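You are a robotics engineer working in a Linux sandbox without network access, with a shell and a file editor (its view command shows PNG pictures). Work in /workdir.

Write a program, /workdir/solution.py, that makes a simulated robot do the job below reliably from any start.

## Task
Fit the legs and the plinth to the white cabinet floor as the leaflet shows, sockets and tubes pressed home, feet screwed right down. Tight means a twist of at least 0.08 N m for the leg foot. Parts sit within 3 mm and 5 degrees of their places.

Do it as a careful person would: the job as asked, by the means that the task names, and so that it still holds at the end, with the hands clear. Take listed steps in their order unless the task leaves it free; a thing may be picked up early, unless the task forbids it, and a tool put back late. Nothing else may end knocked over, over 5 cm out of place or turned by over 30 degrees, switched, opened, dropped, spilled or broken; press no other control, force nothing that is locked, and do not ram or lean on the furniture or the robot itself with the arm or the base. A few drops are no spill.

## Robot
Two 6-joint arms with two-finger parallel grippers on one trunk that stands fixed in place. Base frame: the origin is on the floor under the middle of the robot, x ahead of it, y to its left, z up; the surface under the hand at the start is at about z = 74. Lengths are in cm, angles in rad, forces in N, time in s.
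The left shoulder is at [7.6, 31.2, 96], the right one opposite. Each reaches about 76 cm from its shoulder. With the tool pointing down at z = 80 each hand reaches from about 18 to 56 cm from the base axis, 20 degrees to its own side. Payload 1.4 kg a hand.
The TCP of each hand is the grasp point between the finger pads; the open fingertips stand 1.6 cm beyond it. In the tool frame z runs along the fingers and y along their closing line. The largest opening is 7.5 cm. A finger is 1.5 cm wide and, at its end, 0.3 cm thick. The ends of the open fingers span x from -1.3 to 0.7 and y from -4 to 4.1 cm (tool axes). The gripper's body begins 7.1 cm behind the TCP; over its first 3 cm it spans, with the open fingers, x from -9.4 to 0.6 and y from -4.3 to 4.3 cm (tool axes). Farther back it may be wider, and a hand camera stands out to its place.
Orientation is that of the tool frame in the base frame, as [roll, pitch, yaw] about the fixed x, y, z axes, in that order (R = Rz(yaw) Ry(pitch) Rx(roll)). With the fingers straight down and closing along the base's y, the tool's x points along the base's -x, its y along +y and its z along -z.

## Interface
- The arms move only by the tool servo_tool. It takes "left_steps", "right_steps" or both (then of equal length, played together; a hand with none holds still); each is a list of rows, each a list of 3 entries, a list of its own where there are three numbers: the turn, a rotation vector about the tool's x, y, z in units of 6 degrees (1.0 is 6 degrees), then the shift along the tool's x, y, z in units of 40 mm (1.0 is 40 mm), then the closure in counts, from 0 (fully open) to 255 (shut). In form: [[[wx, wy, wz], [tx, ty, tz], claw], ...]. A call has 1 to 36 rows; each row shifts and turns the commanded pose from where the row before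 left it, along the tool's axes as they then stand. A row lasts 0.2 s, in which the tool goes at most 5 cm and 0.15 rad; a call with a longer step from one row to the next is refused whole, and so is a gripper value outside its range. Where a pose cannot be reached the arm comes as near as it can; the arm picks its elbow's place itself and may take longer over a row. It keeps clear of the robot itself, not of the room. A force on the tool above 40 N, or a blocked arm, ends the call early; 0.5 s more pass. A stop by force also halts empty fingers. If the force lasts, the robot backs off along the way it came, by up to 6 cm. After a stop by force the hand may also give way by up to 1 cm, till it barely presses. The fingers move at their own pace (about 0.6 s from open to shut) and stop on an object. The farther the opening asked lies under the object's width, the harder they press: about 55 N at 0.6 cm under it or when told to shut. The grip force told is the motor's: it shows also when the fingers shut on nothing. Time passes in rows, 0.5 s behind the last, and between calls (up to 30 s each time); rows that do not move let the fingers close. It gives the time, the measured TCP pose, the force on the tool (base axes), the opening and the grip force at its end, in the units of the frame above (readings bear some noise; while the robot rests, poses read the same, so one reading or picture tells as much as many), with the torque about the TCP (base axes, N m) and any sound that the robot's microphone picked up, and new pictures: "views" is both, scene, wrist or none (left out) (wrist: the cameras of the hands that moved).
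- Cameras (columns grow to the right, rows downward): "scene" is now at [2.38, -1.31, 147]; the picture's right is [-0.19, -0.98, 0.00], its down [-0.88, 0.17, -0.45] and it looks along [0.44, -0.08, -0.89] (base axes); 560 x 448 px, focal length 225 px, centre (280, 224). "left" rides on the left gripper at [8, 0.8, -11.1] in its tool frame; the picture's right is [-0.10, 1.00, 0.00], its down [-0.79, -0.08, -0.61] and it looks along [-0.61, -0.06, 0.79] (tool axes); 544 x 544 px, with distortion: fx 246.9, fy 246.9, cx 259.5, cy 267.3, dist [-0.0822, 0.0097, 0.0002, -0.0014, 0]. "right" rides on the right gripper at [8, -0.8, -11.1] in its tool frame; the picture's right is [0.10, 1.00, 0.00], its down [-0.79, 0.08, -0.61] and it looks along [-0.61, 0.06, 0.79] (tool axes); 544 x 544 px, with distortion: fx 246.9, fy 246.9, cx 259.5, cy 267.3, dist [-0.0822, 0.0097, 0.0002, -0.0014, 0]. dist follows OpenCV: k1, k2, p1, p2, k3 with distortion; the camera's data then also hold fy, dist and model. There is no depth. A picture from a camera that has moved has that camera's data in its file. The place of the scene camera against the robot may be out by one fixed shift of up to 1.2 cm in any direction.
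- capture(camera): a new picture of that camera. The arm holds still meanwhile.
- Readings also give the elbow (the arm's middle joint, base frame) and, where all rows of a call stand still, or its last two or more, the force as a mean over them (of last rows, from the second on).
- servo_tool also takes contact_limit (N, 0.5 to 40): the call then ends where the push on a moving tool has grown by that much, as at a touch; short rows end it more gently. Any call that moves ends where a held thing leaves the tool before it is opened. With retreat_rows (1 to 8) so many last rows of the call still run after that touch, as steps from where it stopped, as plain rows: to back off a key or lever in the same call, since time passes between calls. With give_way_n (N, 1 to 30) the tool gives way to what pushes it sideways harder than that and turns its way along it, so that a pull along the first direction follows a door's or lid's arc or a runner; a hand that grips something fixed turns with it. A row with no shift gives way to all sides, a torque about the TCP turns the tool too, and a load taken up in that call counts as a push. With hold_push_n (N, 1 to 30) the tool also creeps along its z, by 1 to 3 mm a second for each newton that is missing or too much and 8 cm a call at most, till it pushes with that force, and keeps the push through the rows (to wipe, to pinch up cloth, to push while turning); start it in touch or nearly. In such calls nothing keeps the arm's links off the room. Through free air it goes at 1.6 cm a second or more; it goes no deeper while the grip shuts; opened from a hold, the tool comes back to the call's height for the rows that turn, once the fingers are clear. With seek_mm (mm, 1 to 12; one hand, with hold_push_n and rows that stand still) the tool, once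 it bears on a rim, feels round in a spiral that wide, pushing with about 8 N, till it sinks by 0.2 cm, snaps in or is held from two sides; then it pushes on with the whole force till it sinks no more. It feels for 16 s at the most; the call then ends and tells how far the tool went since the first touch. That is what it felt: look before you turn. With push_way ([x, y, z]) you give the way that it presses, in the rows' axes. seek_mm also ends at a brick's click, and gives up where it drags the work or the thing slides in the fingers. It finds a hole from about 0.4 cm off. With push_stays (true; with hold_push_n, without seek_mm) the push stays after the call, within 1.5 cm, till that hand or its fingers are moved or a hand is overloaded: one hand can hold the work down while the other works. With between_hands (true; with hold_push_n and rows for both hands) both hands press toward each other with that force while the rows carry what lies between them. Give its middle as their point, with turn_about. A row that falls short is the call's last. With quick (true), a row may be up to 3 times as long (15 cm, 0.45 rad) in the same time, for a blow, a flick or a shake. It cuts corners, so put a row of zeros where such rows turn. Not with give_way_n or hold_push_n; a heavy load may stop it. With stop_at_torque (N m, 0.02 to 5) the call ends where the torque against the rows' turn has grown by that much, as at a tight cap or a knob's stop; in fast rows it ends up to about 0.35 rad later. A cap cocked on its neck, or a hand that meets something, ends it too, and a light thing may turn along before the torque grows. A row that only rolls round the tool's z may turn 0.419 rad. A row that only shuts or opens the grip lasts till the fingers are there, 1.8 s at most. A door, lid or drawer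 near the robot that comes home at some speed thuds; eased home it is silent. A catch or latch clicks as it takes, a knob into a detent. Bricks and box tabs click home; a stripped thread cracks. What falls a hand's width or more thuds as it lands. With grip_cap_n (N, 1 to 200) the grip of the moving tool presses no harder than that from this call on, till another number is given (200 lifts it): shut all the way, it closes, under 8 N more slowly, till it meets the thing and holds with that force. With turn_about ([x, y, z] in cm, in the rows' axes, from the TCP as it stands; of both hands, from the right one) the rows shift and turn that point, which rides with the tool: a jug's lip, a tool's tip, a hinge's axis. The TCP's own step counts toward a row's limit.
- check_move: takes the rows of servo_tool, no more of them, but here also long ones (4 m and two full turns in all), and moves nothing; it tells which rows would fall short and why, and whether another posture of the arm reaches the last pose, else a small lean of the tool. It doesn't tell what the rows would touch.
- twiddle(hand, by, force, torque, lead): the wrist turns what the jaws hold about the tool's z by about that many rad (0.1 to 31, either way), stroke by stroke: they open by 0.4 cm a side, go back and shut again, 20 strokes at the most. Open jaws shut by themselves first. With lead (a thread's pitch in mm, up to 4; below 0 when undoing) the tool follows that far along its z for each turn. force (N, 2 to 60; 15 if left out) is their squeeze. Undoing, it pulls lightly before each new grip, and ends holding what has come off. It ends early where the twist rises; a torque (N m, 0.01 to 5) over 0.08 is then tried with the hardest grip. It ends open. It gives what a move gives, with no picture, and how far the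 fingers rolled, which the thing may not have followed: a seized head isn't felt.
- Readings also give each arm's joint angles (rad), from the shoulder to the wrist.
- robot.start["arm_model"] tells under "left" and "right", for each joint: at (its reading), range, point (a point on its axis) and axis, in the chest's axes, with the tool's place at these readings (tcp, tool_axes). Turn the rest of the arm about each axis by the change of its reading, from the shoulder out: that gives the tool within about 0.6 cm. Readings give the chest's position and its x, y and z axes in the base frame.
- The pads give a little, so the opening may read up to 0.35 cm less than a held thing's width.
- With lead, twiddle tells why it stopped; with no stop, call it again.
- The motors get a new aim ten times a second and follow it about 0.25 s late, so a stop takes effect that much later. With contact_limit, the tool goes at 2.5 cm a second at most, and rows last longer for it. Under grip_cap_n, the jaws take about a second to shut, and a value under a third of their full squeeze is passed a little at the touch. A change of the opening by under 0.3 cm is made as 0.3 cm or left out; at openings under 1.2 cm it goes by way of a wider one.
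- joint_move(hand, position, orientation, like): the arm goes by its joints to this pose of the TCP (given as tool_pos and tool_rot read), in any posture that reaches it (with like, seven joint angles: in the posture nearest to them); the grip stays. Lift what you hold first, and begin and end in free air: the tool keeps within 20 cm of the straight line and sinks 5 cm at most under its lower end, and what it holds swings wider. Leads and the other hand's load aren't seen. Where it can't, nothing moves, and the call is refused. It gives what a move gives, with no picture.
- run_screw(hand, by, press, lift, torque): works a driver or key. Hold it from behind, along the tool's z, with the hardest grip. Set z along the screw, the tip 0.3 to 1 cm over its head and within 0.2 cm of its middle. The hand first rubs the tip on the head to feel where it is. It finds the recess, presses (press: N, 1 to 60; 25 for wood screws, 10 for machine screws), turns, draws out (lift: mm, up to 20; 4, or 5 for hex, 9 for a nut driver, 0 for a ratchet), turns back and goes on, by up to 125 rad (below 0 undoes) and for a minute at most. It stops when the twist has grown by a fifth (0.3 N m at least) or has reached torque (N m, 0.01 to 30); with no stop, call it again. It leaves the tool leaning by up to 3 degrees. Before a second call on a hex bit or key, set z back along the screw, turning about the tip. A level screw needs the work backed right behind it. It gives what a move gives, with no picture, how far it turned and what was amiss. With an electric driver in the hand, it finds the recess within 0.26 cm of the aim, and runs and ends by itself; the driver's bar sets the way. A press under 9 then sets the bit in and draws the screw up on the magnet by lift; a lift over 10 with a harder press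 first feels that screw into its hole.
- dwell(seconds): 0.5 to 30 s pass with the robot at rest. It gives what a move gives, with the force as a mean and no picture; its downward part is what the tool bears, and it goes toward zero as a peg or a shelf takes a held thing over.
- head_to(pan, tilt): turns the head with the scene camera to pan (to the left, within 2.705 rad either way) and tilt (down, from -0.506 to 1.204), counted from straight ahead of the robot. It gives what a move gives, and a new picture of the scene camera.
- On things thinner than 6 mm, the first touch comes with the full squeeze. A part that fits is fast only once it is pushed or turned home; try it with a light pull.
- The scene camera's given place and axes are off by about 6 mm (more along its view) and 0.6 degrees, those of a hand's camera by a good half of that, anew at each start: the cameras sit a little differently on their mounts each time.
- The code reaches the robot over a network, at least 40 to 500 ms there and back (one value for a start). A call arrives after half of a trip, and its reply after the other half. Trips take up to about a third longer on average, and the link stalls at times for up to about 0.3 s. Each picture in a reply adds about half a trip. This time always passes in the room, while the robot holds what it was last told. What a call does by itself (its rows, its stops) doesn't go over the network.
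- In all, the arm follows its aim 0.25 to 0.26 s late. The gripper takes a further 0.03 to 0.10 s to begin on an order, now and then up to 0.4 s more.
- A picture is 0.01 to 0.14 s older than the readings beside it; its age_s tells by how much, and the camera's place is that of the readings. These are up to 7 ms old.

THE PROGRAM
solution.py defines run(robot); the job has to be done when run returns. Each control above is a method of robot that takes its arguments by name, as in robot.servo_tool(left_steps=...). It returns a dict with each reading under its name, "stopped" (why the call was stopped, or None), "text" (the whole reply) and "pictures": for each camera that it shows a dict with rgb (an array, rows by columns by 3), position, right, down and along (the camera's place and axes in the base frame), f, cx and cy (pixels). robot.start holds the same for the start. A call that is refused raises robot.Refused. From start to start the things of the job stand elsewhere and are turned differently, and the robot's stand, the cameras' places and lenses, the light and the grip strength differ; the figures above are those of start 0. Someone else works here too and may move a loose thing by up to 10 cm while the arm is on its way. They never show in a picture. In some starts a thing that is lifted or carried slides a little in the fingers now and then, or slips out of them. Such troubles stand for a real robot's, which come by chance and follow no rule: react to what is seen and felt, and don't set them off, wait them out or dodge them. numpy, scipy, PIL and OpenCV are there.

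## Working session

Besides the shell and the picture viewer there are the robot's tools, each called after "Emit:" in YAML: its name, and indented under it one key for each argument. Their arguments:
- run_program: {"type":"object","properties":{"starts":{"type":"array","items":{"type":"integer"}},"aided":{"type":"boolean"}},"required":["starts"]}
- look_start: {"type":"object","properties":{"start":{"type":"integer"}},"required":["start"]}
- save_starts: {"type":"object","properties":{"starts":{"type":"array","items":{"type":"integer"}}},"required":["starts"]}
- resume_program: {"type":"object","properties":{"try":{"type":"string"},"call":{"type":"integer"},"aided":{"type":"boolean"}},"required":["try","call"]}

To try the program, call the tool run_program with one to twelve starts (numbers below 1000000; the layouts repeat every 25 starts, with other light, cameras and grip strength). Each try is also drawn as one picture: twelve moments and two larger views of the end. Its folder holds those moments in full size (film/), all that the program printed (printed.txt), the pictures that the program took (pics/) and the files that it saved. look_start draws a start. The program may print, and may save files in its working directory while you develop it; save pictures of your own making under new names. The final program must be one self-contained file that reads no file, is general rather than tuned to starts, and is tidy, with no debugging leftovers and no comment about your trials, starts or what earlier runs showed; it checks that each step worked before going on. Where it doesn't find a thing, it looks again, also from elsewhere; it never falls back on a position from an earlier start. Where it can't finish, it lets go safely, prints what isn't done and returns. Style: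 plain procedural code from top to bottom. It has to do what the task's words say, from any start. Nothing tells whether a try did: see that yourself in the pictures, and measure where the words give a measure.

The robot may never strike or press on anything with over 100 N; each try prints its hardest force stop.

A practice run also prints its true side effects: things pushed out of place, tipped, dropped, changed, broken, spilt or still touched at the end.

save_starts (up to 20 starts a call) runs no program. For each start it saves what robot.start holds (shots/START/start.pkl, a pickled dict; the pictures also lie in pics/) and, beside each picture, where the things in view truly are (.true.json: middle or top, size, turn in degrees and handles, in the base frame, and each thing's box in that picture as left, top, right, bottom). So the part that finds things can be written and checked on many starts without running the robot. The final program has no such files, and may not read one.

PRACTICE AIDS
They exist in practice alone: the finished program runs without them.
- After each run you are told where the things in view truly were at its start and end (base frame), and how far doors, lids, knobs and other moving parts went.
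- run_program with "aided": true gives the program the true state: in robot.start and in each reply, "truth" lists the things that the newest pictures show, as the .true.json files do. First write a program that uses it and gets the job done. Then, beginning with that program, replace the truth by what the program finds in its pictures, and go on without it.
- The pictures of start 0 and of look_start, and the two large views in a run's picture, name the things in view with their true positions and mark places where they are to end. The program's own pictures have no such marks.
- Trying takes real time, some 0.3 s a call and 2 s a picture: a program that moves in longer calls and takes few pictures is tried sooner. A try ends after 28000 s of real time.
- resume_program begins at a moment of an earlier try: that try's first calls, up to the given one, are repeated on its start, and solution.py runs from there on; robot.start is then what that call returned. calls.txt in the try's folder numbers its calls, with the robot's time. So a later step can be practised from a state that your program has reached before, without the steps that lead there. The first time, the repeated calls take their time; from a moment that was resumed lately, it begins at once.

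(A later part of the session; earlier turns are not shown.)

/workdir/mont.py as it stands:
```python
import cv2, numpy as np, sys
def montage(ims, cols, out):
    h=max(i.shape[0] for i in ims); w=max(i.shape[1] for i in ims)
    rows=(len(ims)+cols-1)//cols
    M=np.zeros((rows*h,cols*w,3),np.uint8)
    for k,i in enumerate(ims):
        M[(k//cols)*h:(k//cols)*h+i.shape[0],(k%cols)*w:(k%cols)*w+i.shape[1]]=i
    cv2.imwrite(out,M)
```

View /workdir/v/a.png

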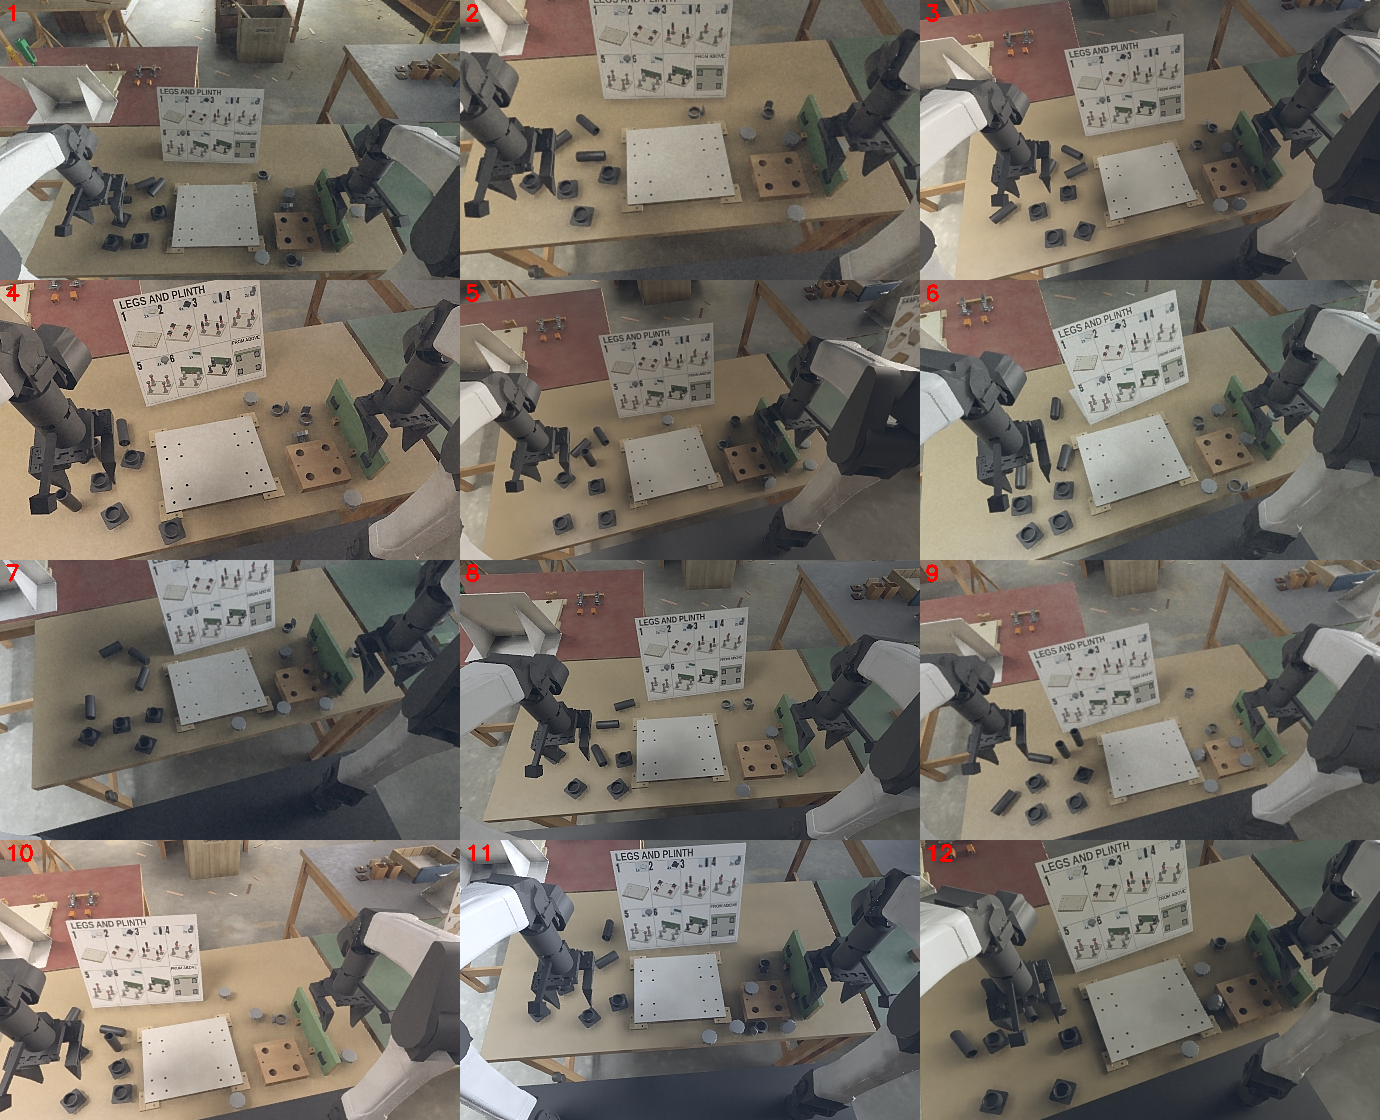

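View /workdir/v/b.png

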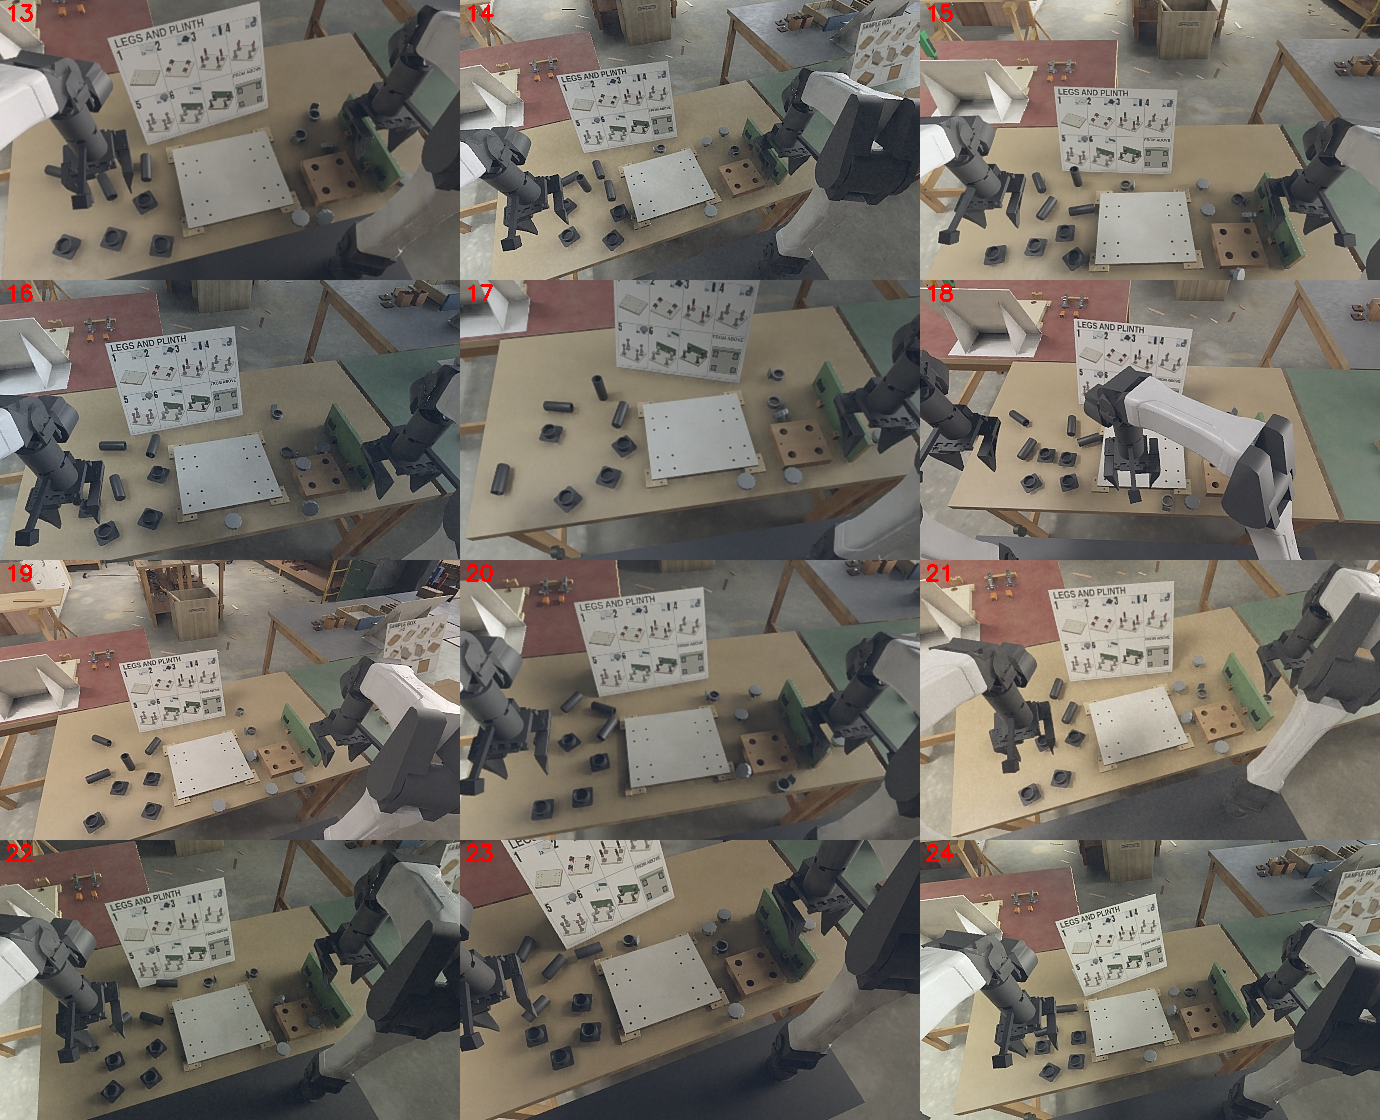

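```bash
cd /workdir; mkdir -p src exp; cat > exp/base0.py <<'E'
import numpy as np, cv2, pickle, os, time
from scipy.spatial.transform import Rotation as Rot
np.set_printoptions(precision=2, suppress=True, linewidth=200)
DOWN = np.diag([-1.0, 1.0, -1.0])
def rv(v): return Rot.from_rotvec(v).as_matrix()
def vr(R): return Rot.from_matrix(R).as_rotvec()
def Rx(a): return rv([a,0,0])
def Ry(a): return rv([0,a,0])
def Rz(a): return rv([0,0,a])
rad=np.radians
class S: pass
def init(robot):
    S.robot=robot; S.last=robot.start; S.claw={'left':0,'right':0}; S.log=[]
def pose(h,r=None):
    r=r or S.last
    return np.array(r[h+'_tool_pos']), Rot.from_euler('xyz',r[h+'_tool_rot']).as_matrix()
def servo(h,rows,**kw):
    r=S.robot.servo_tool(**{h+'_steps':rows},**kw); S.last=r
    return r
def rows_to(h,p0,R0,p1,R1,step=3.0,astep=0.13):
    w=vr(R0.T@R1); n=max(1,int(np.ceil(max(np.linalg.norm(p1-p0)/step,np.linalg.norm(w)/astep))))
    rows=[]
    for i in range(n):
        R=R0@rv(w*i/n)
        rows.append([(w/n/rad(6)).tolist(),(R.T@(p1-p0)/n/4).tolist(),S.claw[h]])
    return rows
def move(h,p,R,step=3.0,say=True,**kw):
    p=np.array(p,float)
    p0,R0=pose(h); rows=rows_to(h,p0,R0,p,R,step)
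    for i in range(0,len(rows),36): r=servo(h,rows[i:i+36],**kw)
    p1,R1=pose(h)
    if say: print(h,'to',p,'err',p1-p,np.degrees(vr(R1@R.T)),r['stopped'],r[h+'_force'],r[h+'_joint angles'])
    return r
def snap(h,name):
    r=S.robot.capture(camera=h)
    if h+'_tool_pos' in r: S.last=r
    d=dict(S.last); d.update(r)
    pickle.dump(d,open(name+'.pkl','wb'))
    return r['pictures'][h]
E
cat > exp/e1.py <<'E'
def run(robot):
    init(robot)
    print(os.getcwd(), os.listdir('.'))
    r=robot.capture(camera='left'); print(r.keys(), r['text'])
    for i in range(3):
        r=servo('left',[[[0,0,0],[0,0,0],0]]); print(r['clock'],r['left_tool_pos'],r['left_tool_rot'])
    print(r['text'])
    h='right'
    move(h,[40,-18,98],DOWN); snap(h,'a0')
    for i in range(3):
        r=servo(h,[[[0,0,0],[0,0,0],0]]); print(r['clock'],r[h+'_tool_pos'],r[h+'_tool_rot'])
    R=Ry(rad(-35))@DOWN
    move(h,[58,-19,92],R); snap(h,'a1')
    move(h,[66,-10,92],R); snap(h,'a2')
    move(h,[66,-28,92],R); snap(h,'a3')
    move(h,[66,-28,82],R); snap(h,'a4')
    move(h,[66,-10,82],R); snap(h,'a5')
    move(h,[50,-18,85],DOWN); snap(h,'a6')
    move(h,[50,-18,85],DOWN); move(h,[50,-18,85],DOWN)
    move(h,[56,-35,82],DOWN); snap(h,'a7')
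    move(h,[66,-38,82],Ry(rad(-20))@DOWN); snap(h,'a8')
    move(h,[50,-40,90],Rz(rad(-80))@DOWN); snap(h,'a9')
    move(h,[42,-48,85],Rz(rad(-90))@DOWN); snap(h,'a10')
    move(h,[42,-48,92],Rz(rad(-90))@DOWN)
    move(h,[40,-58,90],Rz(rad(-90))@DOWN); snap(h,'a11')
    h='left'
    move(h,[45,24,90],DOWN); snap(h,'b0')
    move(h,[45,24,81],DOWN); snap(h,'b1')
    move(h,[55,23,81],DOWN); snap(h,'b2')
    move(h,[50,24,83],Ry(rad(-40))@DOWN); snap(h,'b3')
    move(h,[40,24,81],Ry(rad(-40))@DOWN); snap(h,'b4')
    move(h,[47,41,81],Ry(rad(-40))@DOWN); snap(h,'b5')
    snap('scene','s')
E
cat exp/base0.py exp/e1.py > solution.py
```

```text
(no output)
```

Emit:
run_program:
  starts: [0]
  aided: true

```text
start 0: the program ran to its end; ended at 50 s after 47 calls; force stops 0; side effects: none; picture: runs/003_start0/film.png
truly, at the start (base frame, cm): plinth clip middle [67.3, -37.7, 75.7], turned -117.0 degrees; plinth clip middle [34.7, -61.4, 75.7], turned -113.0 degrees; plinth board middle [49.0, -55.6, 78.9], turned -180.0 degrees; leg socket middle [41.7, 8.3, 75.6], turned 178.0 degrees; leg tube middle [70.8, 8.7, 75.6], turned 13.0 degrees; leg foot middle [72.2, -48.5, 75.7], turned 37.0 degrees; leg socket middle [34.6, 26.9, 75.6], turned 19.0 degrees; leg tube middle [67.5, 18.6, 75.6], turned -112.0 degrees; leg foot middle [56.1, -46.9, 75.7], turned 102.0 degrees; leg socket middle [51.9, 7.0, 75.6], turned -13.0 degrees; leg tube middle [55.0, 23.0, 75.6], turned -106.0 degrees; leg foot middle [29.0, -32.9, 75.7], turned -47.0 degrees; leg socket middle [44.9, 24.3, 75.6], turned 9.0 degrees; leg tube middle [54.9, 40.8, 75.6], turned 173.0 degrees; leg foot middle [56.0, -35.0, 75.7], turned 52.0 degrees
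truly, at the end (base frame, cm): plinth clip middle [67.3, -37.7, 75.7], turned -117.0 degrees; plinth clip middle [34.7, -61.4, 75.7], turned -113.0 degrees; plinth board middle [49.0, -55.6, 78.9], turned -180.0 degrees; leg socket middle [41.7, 8.3, 75.6], turned 178.0 degrees; leg tube middle [70.8, 8.7, 75.6], turned 13.0 degrees; leg foot middle [72.2, -48.5, 75.7], turned 37.0 degrees; leg socket middle [34.6, 26.9, 75.6], turned 19.0 degrees; leg tube middle [67.5, 18.6, 75.6], turned -112.0 degrees; leg foot middle [56.1, -46.9, 75.7], turned 102.0 degrees; leg socket middle [51.9, 7.0, 75.6], turned -13.0 degrees; leg tube middle [55.0, 23.0, 75.6], turned -106.0 degrees; leg foot middle [29.0, -32.9, 75.7], turned -47.0 degrees; leg socket middle [44.9, 24.3, 75.6], turned 9.0 degrees; leg tube middle [54.9, 40.8, 75.6], turned 173.0 degrees; leg foot middle [56.0, -35.0, 75.7], turned 52.0 degrees
46]
right to [ 66. -28.  92.] err [-0.05 -0.57 -0.3 ] [-1.81 -0.1  -2.85] None [-9.6, -0.8, -2.8] [0.042, 1.068, 0.0, 0.538, 0.927, 1.649, 0.058]
right to [ 66. -28.  82.] err [-1.29  0.09 -0.59] [0.01 3.09 0.39] None [4.0, 0.7, 1.6] [0.038, 1.061, 0.0, 0.941, 0.585, 1.588, 0.026]
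right to [ 66. -10.  82.] err [1.04 1.23 2.14] [ 2.86 -4.84  3.55] None [-6.3, -2.2, 2.0] [0.356, 1.353, 0.0, 0.311, 0.794, 1.723, 0.257]
right to [ 50. -18.  85.] err [-0.76 -0.19 -2.39] [-3.54  3.04 -1.83] None [16.2, 4.5, -1.6] [0.255, 1.096, 0.0, 0.784, 1.33, 1.616, 0.288]
right to [ 50. -18.  85.] err [-0.42  0.    0.52] [-0.43  0.69 -1.01] None [9.7, 3.1, -0.8] [0.244, 1.023, 0.0, 0.798, 1.333, 1.574, 0.262]
right to [ 50. -18.  85.] err [-0.35  0.03  0.58] [0.49 0.63 0.03] None [-1.4, 0.7, -2.0] [0.243, 1.023, 0.0, 0.796, 1.332, 1.56, 0.241]
right to [ 56. -35.  82.] err [-1.1   4.56  2.16] [ 0.6  -2.87 -0.31] None [-4.0, -0.2, 0.1] [-0.012, 1.295, 0.0, 0.309, 1.487, 1.56, -0.007]
right to [ 66. -38.  82.] err [-10.9    7.52   2.26] [ 0.47 16.56  0.19] None [-4.3, 0.0, 1.9] [-0.012, 1.3, 0.0, 0.293, 1.489, 1.562, -0.014]
right to [ 50. -40.  90.] err [-0.59 -0.06 -2.34] [1.47 3.77 2.57] None [15.2, -4.7, 1.0] [-0.314, 0.925, 0.0, 0.901, 1.386, 1.567, 1.037]
right to [ 42. -48.  85.] err [-0.55  0.46  0.17] [ 0.72  1.28 -2.5 ] None [9.3, -6.5, -0.6] [-0.555, 0.658, 0.0, 1.466, 1.044, 1.571, 1.059]
right to [ 42. -48.  92.] err [ 0.66 -0.34 -0.58] [-1.62 -2.49 -0.47] None [0.8, 0.2, -4.6] [-0.555, 0.593, 0.0, 1.312, 1.185, 1.573, 1.023]
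right to [ 40. -58.  90.] err [ 0.12 -0.22  1.97] [-1.89 -1.81 -0.19] None [-10.0, 10.3, -4.4] [-0.763, 0.799, 0.0, 0.944, 1.353, 1.574, 0.812]
left to [45. 24. 90.] err [-0.18  0.2   0.2 ] [ 0.08 -1.03 -1.12] None [-13.1, 2.4, -2.2] [0.136, 0.656, 0.0, 1.258, 1.21, 1.574, 0.117]
left to [45. 24. 81.] err [0.16 0.04 1.02] [0.21 0.46 0.21] None [0.6, -0.6, 3.5] [0.136, 0.778, 0.0, 1.388, 0.984, 1.573, 0.14]
left to [55. 23. 81.] err [-0.26 -0.07 -0.45] [-0.08 -1.78  0.43] None [-6.7, 0.0, 2.9] [0.133, 1.375, 0.0, 0.295, 1.442, 1.573, 0.14]
left to [50. 24. 83.] err [-2.    0.24 -1.99] [-0.54  7.11  0.42] None [8.6, -0.8, -2.8] [0.154, 0.459, 0.0, 2.044, 0.072, 1.651, 0.14]
left to [40. 24. 81.] err [ 0.26  0.09 -0.57] [ 0.98 -0.64 -1.09] None [8.2, -0.5, -2.9] [0.222, 0.213, 0.0, 2.525, -0.293, 1.716, 0.145]
left to [47. 41. 81.] err [0.7  0.15 2.27] [ 0.29 -6.    2.86] None [-7.4, -3.4, 2.1] [-0.314, 0.354, 0.0, 2.227, -0.225, 1.384, -0.187]
```

```bash
cd /workdir; ls runs/003_start0 runs/003_start0/*/; head -70 runs/003_start0/printed.txt | cut -c1-400; cat runs/003_start0/calls.txt | head -20 | cut -c1-200
```

```text
runs/003_start0:
a0.pkl
a1.pkl
a10.pkl
a11.pkl
a2.pkl
a3.pkl
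a4.pkl
a5.pkl
a6.pkl
a7.pkl
a8.pkl
a9.pkl
b0.pkl
b1.pkl
b2.pkl
b3.pkl
b4.pkl
b5.pkl
calls.txt
film
film.png
pics
printed.txt
s.pkl
solution.py

runs/003_start0/film/:
00_0s.png
01_6s.png
02_11s.png
03_17s.png
04_23s.png
05_31s.png
06_31s.png
07_36s.png
08_41s.png
09_47s.png
10_50s.png
11_50s.png

runs/003_start0/pics/:
000_left.json
000_left.png
000_right.json
000_right.png
000_scene.json
000_scene.png
001_left.json
001_left.png
007_right.json
007_right.png
013_right.json
013_right.png
015_right.json
015_right.png
017_right.json
017_right.png
020_right.json
020_right.png
022_right.json
022_right.png
024_right.json
024_right.png
029_right.json
029_right.png
031_right.json
031_right.png
034_right.json
034_right.png
036_right.json
036_right.png
040_right.json
040_right.png
042_left.json
042_left.png
045_left.json
045_left.png
047_left.json
047_left.png
049_left.json
049_left.png
052_left.json
052_left.png
054_left.json
054_left.png
055_scene.json
055_scene.png
/workdir/runs/003_start0 ['.link', 'solution.py', 'printed.txt', 'pics']
dict_keys(['stopped', 'text', 'taken', 'truth', 'pictures']) taken
1.2 [31.25, 53.67, 95.94] [3.114, 0.005, -3.124]
2.1 [31.25, 53.67, 95.94] [3.114, 0.005, -3.124]
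3.0 [31.25, 53.67, 95.94] [3.114, 0.005, -3.124]
clock: 3.0
left_tool_pos: [31.25, 53.67, 95.94]
left_tool_rot: [3.114, 0.005, -3.124]
left_force: [-1.1, -0.2, 0.1]
left_mean force: [-0.45, -0.1, 0.06]
left_moment: [-0.01, -0.02, -0.01]
left_gripper_width: 7.49
left_grip_force: 0.2
left_joint angles: [-0.667, 0.398, 0.0, 1.426, 1.295, 1.59, -0.649]
left_elbow: [15.62, 37.6, 120.3]
right_tool_pos: [26.9, -45.36, 99.17]
right_tool_rot: [-3.14, -0.024, 3.129]
right_force: [0.1, -0.3, -0.3]
right_mean force: [0.23, 0.23, -0.21]
right_moment: [-0.03, 0.0, 0.0]
right_gripper_width: 7.49
right_grip_force: 0.0
right_joint angles: [-0.539, 0.11, 0.0, 1.667, 1.384, 1.585, -0.525]
right_elbow: [10.21, -32.51, 122.21]
left joints allow a turn about the tool's z of: [1.396, -2.793]
chest position: [0.0, 0.01, 95.99]
chest axes: [[1.0, 0.0, 0.0], [0.0, 1.0, 0.0], [0.0, 0.0, 1.0]]
head pan, tilt: [-0.187, 1.103]
right to [ 40. -18.  98.] err [ 0.19 -0.19  0.08] [ 0.62 -1.37  1.02] None [-10.8, -3.6, -4.4] [0.297, 0.503, 0.0, 1.185, 1.428, 1.567, 0.281]
7.2 [40.03, -18.17, 98.2] [3.133, 0.017, -3.133]
8.2 [40.04, -18.17, 98.2] [3.133, 0.017, -3.133]
9.1 [40.04, -18.16, 98.21] [3.133, 0.019, -3.133]
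right to [ 58. -19.  92.] err [-0.83  0.58  0.65] [ 0.85  1.99 -0.27] None [0.2, 1.0, 3.6] [0.243, 0.654, 0.0, 1.223, 0.698, 1.693, 0.216]
right to [ 66. -10.  92.] err [-1.64 -2.96  0.18] [ 0.08 -1.9   0.66] None [-9.2, -3.0, 0.5] [0.316, 1.171, 0.0, 0.323, 1.026, 1.751, 0.246]
right to [ 66. -28.  92.] err [-0.05 -0.57 -0.3 ] [-1.81 -0.1  -2.85] None [-9.6, -0.8, -2.8] [0.042, 1.068, 0.0, 0.538, 0.927, 1.649, 0.058]
right to [ 66. -28.  82.] err [-1.29  0.09 -0.59] [0.01 3.09 0.39] None [4.0, 0.7, 1.6] [0.038, 1.061, 0.0, 0.941, 0.585, 1.588, 0.026]
right to [ 66. -10.  82.] err [1.04 1.23 2.14] [ 2.86 -4.84  3.55] None [-6.3, -2.2, 2.0] [0.356, 1.353, 0.0, 0.311, 0.794, 1.723, 0.257]
right to [ 50. -18.  85.] err [-0.76 -0.19 -2.39] [-3.54  3.04 -1.83] None [16.2, 4.5, -1.6] [0.255, 1.096, 0.0, 0.784, 1.33, 1.616, 0.288]
right to [ 50. -18.  85.] err [-0.42  0.    0.52] [-0.43  0.69 -1.01] None [9.7, 3.1, -0.8] [0.244, 1.023, 0.0, 0.798, 1.333, 1.574, 0.262]
right to [ 50. -18.  85.] err [-0.35  0.03  0.58] [0.49 0.63 0.03] None [-1.4, 0.7, -2.0] [0.243, 1.023, 0.0, 0.796, 1.332, 1.56, 0.241]
right to [ 56. -35.  82.] err [-1.1   4.56  2.16] [ 0.6  -2.87 -0.31] None [-4.0, -0.2, 0.1] [-0.012, 1.295, 0.0, 0.309, 1.487, 1.56, -0.007]
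right to [ 66. -38.  82.] err [-10.9    7.52   2.26] [ 0.47 16.56  0.19] None [-4.3, 0.0, 1.9] [-0.012, 1.3, 0.0, 0.293, 1.489, 1.562, -0.014]
right to [ 50. -40.  90.] err [-0.59 -0.06 -2.34] [1.47 3.77 2.57] None [15.2, -4.7, 1.0] [-0.314, 0.925, 0.0, 0.901, 1.386, 1.567, 1.037]
right to [ 42. -48.  85.] err [-0.55  0.46  0.17] [ 0.72  1.28 -2.5 ] None [9.3, -6.5, -0.6] [-0.555, 0.658, 0.0, 1.466, 1.044, 1.571, 1.059]
right to [ 42. -48.  92.] err [ 0.66 -0.34 -0.58] [-1.62 -2.49 -0.47] None [0.8, 0.2, -4.6] [-0.555, 0.593, 0.0, 1.312, 1.185, 1.573, 1.023]
right to [ 40. -58.  90.] err [ 0.12 -0.22  1.97] [-1.89 -1.81 -0.19] None [-10.0, 10.3, -4.4] [-0.763, 0.799, 0.0, 0.944, 1.353, 1.574, 0.812]
left to [45. 24. 90.] err [-0.18  0.2   0.2 ] [ 0.08 -1.03 -1.12] None [-13.1, 2.4, -2.2] [0.136, 0.656, 0.0, 1.258, 1.21, 1.574, 0.117]
left to [45. 24. 81.] err [0.16 0.04 1.02] [0.21 0.46 0.21] None [0.6, -0.6, 3.5] [0.136, 0.778, 0.0, 1.388, 0.984, 1.573, 0.14]
left to [55. 23. 81.] err [-0.26 -0.07 -0.45] [-0.08 -1.78  0.43] None [-6.7, 0.0, 2.9] [0.133, 1.375, 0.0, 0.295, 1.442, 1.573, 0.14]
left to [50. 24. 83.] err [-2.    0.24 -1.99] [-0.54  7.11  0.42] None [8.6, -0.8, -2.8] [0.154, 0.459, 0.0, 2.044, 0.072, 1.651, 0.14]
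left to [40. 24. 81.] err [ 0.26  0.09 -0.57] [ 0.98 -0.64 -1.09] None [8.2, -0.5, -2.9] [0.222, 0.213, 0.0, 2.525, -0.293, 1.716, 0.145]
left to [47. 41. 81.] err [0.7  0.15 2.27] [ 0.29 -6.    2.86] None [-7.4, -3.4, 2.1] [-0.314, 0.354, 0.0, 2.227, -0.225, 1.384, -0.187]
1 0.1 s capture
2 1.2 s servo_tool
3 2.1 s servo_tool
4 3.0 s servo_tool
5 6.0 s servo_tool
6 6.2 s capture
7 7.2 s servo_tool
8 8.2 s servo_tool
9 9.1 s servo_tool
10 11.2 s servo_tool
11 11.4 s capture
12 13.3 s servo_tool
13 13.5 s capture
14 15.5 s servo_tool
15 15.7 s capture
16 17.4 s servo_tool
17 17.6 s capture
18 19.6 s servo_tool
19 19.9 s capture
20 22.1 s servo_tool
```

View /workdir/runs/003_start0/film.png

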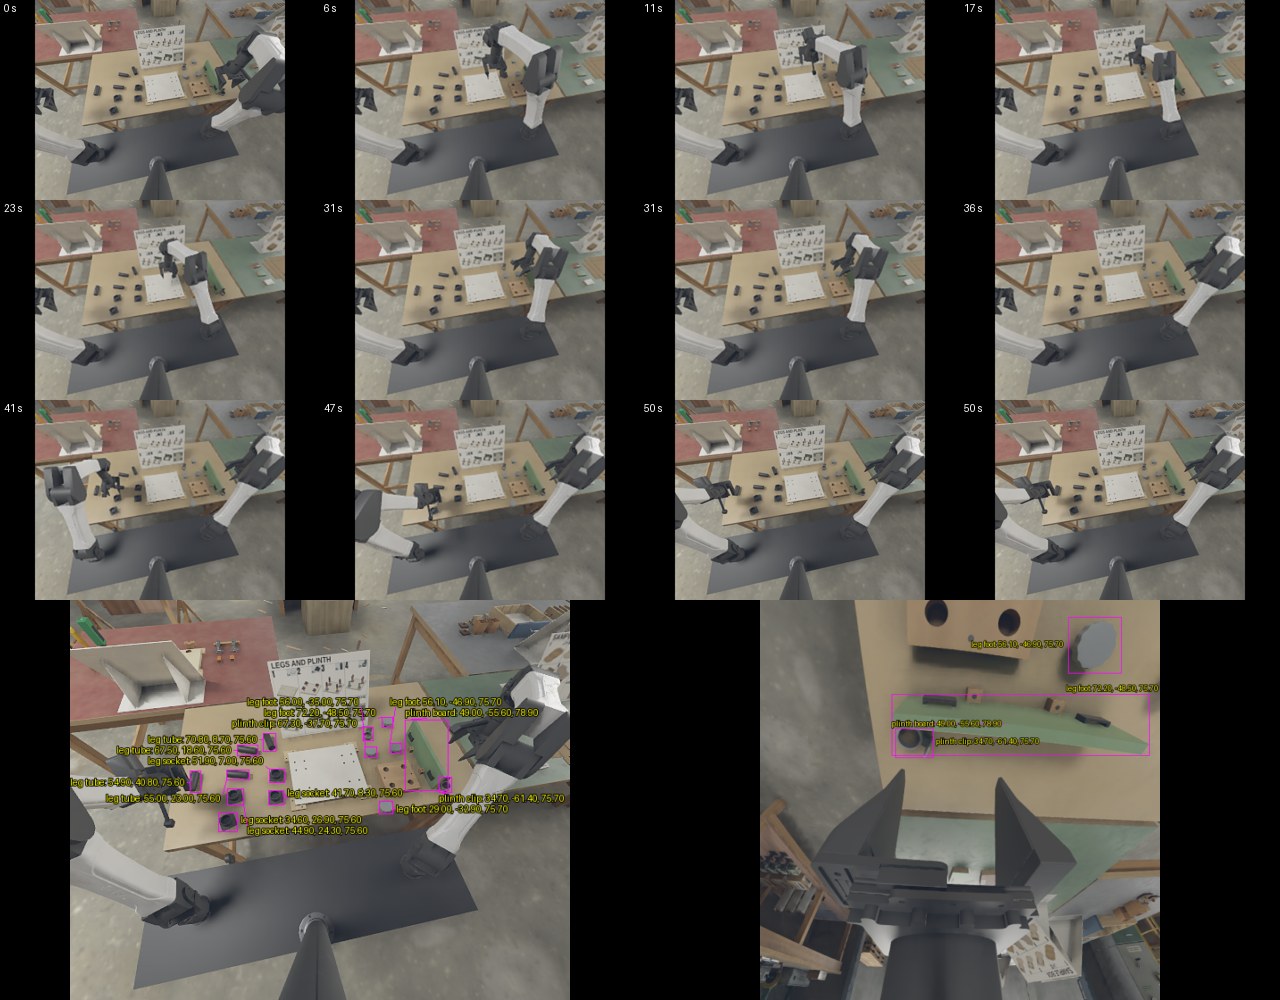

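```bash
cd /workdir; cat > show.py <<'E'
import pickle,sys,cv2,numpy as np
from mont import montage
def load(run,n):
    d=pickle.load(open(f'{run}/{n}.pkl','rb')); return d
def img(run,n):
    d=load(run,n); p=list(d['pictures'].values())[0]; return p['rgb'][:,:,::-1].copy()
E
python3 -c "
from show import *
r='runs/003_start0'
montage([img(r,n)[::-1,::-1] for n in ['a0','a1','a2','a3','a4','a5']],3,'v/a.png')
"
```

```text
(no output)
```

View /workdir/v/a.png

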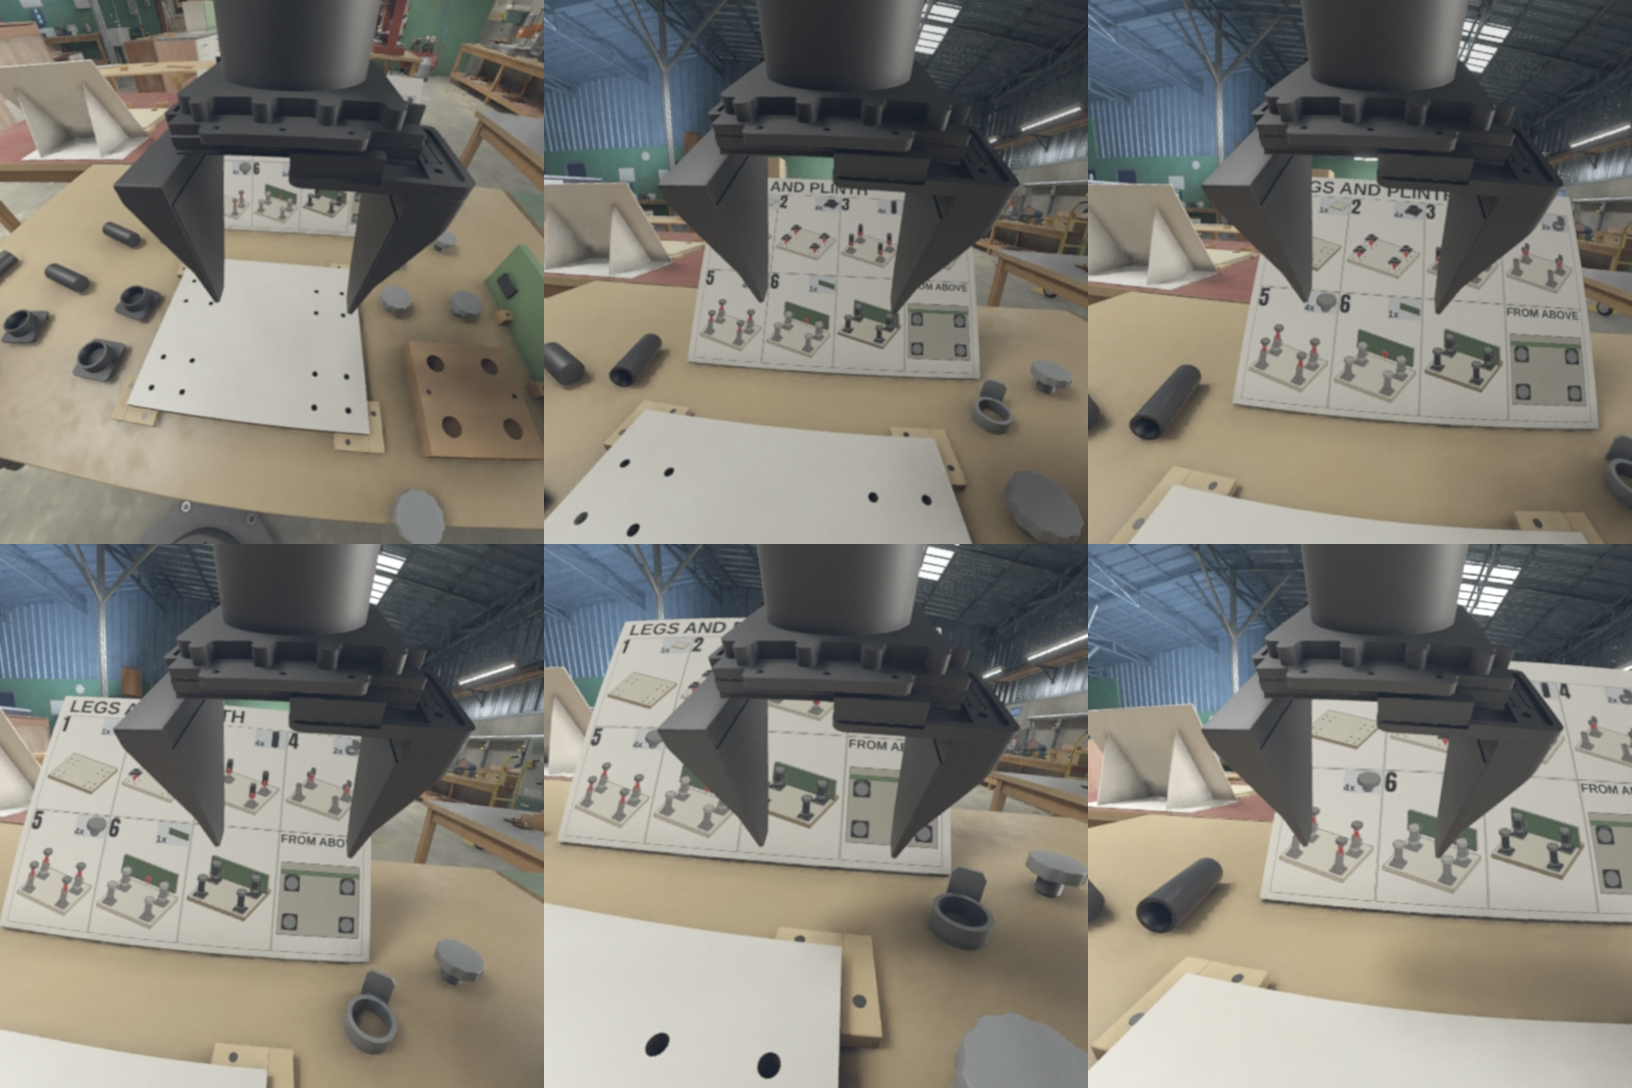

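```bash
cd /workdir; python3 -c "
from show import *
r='runs/003_start0'
montage([img(r,n)[::-1,::-1][130:] for n in ['a7','a9','a10','b1','b3','b4']],3,'v/a.png')
"
```

```text
(no output)
```

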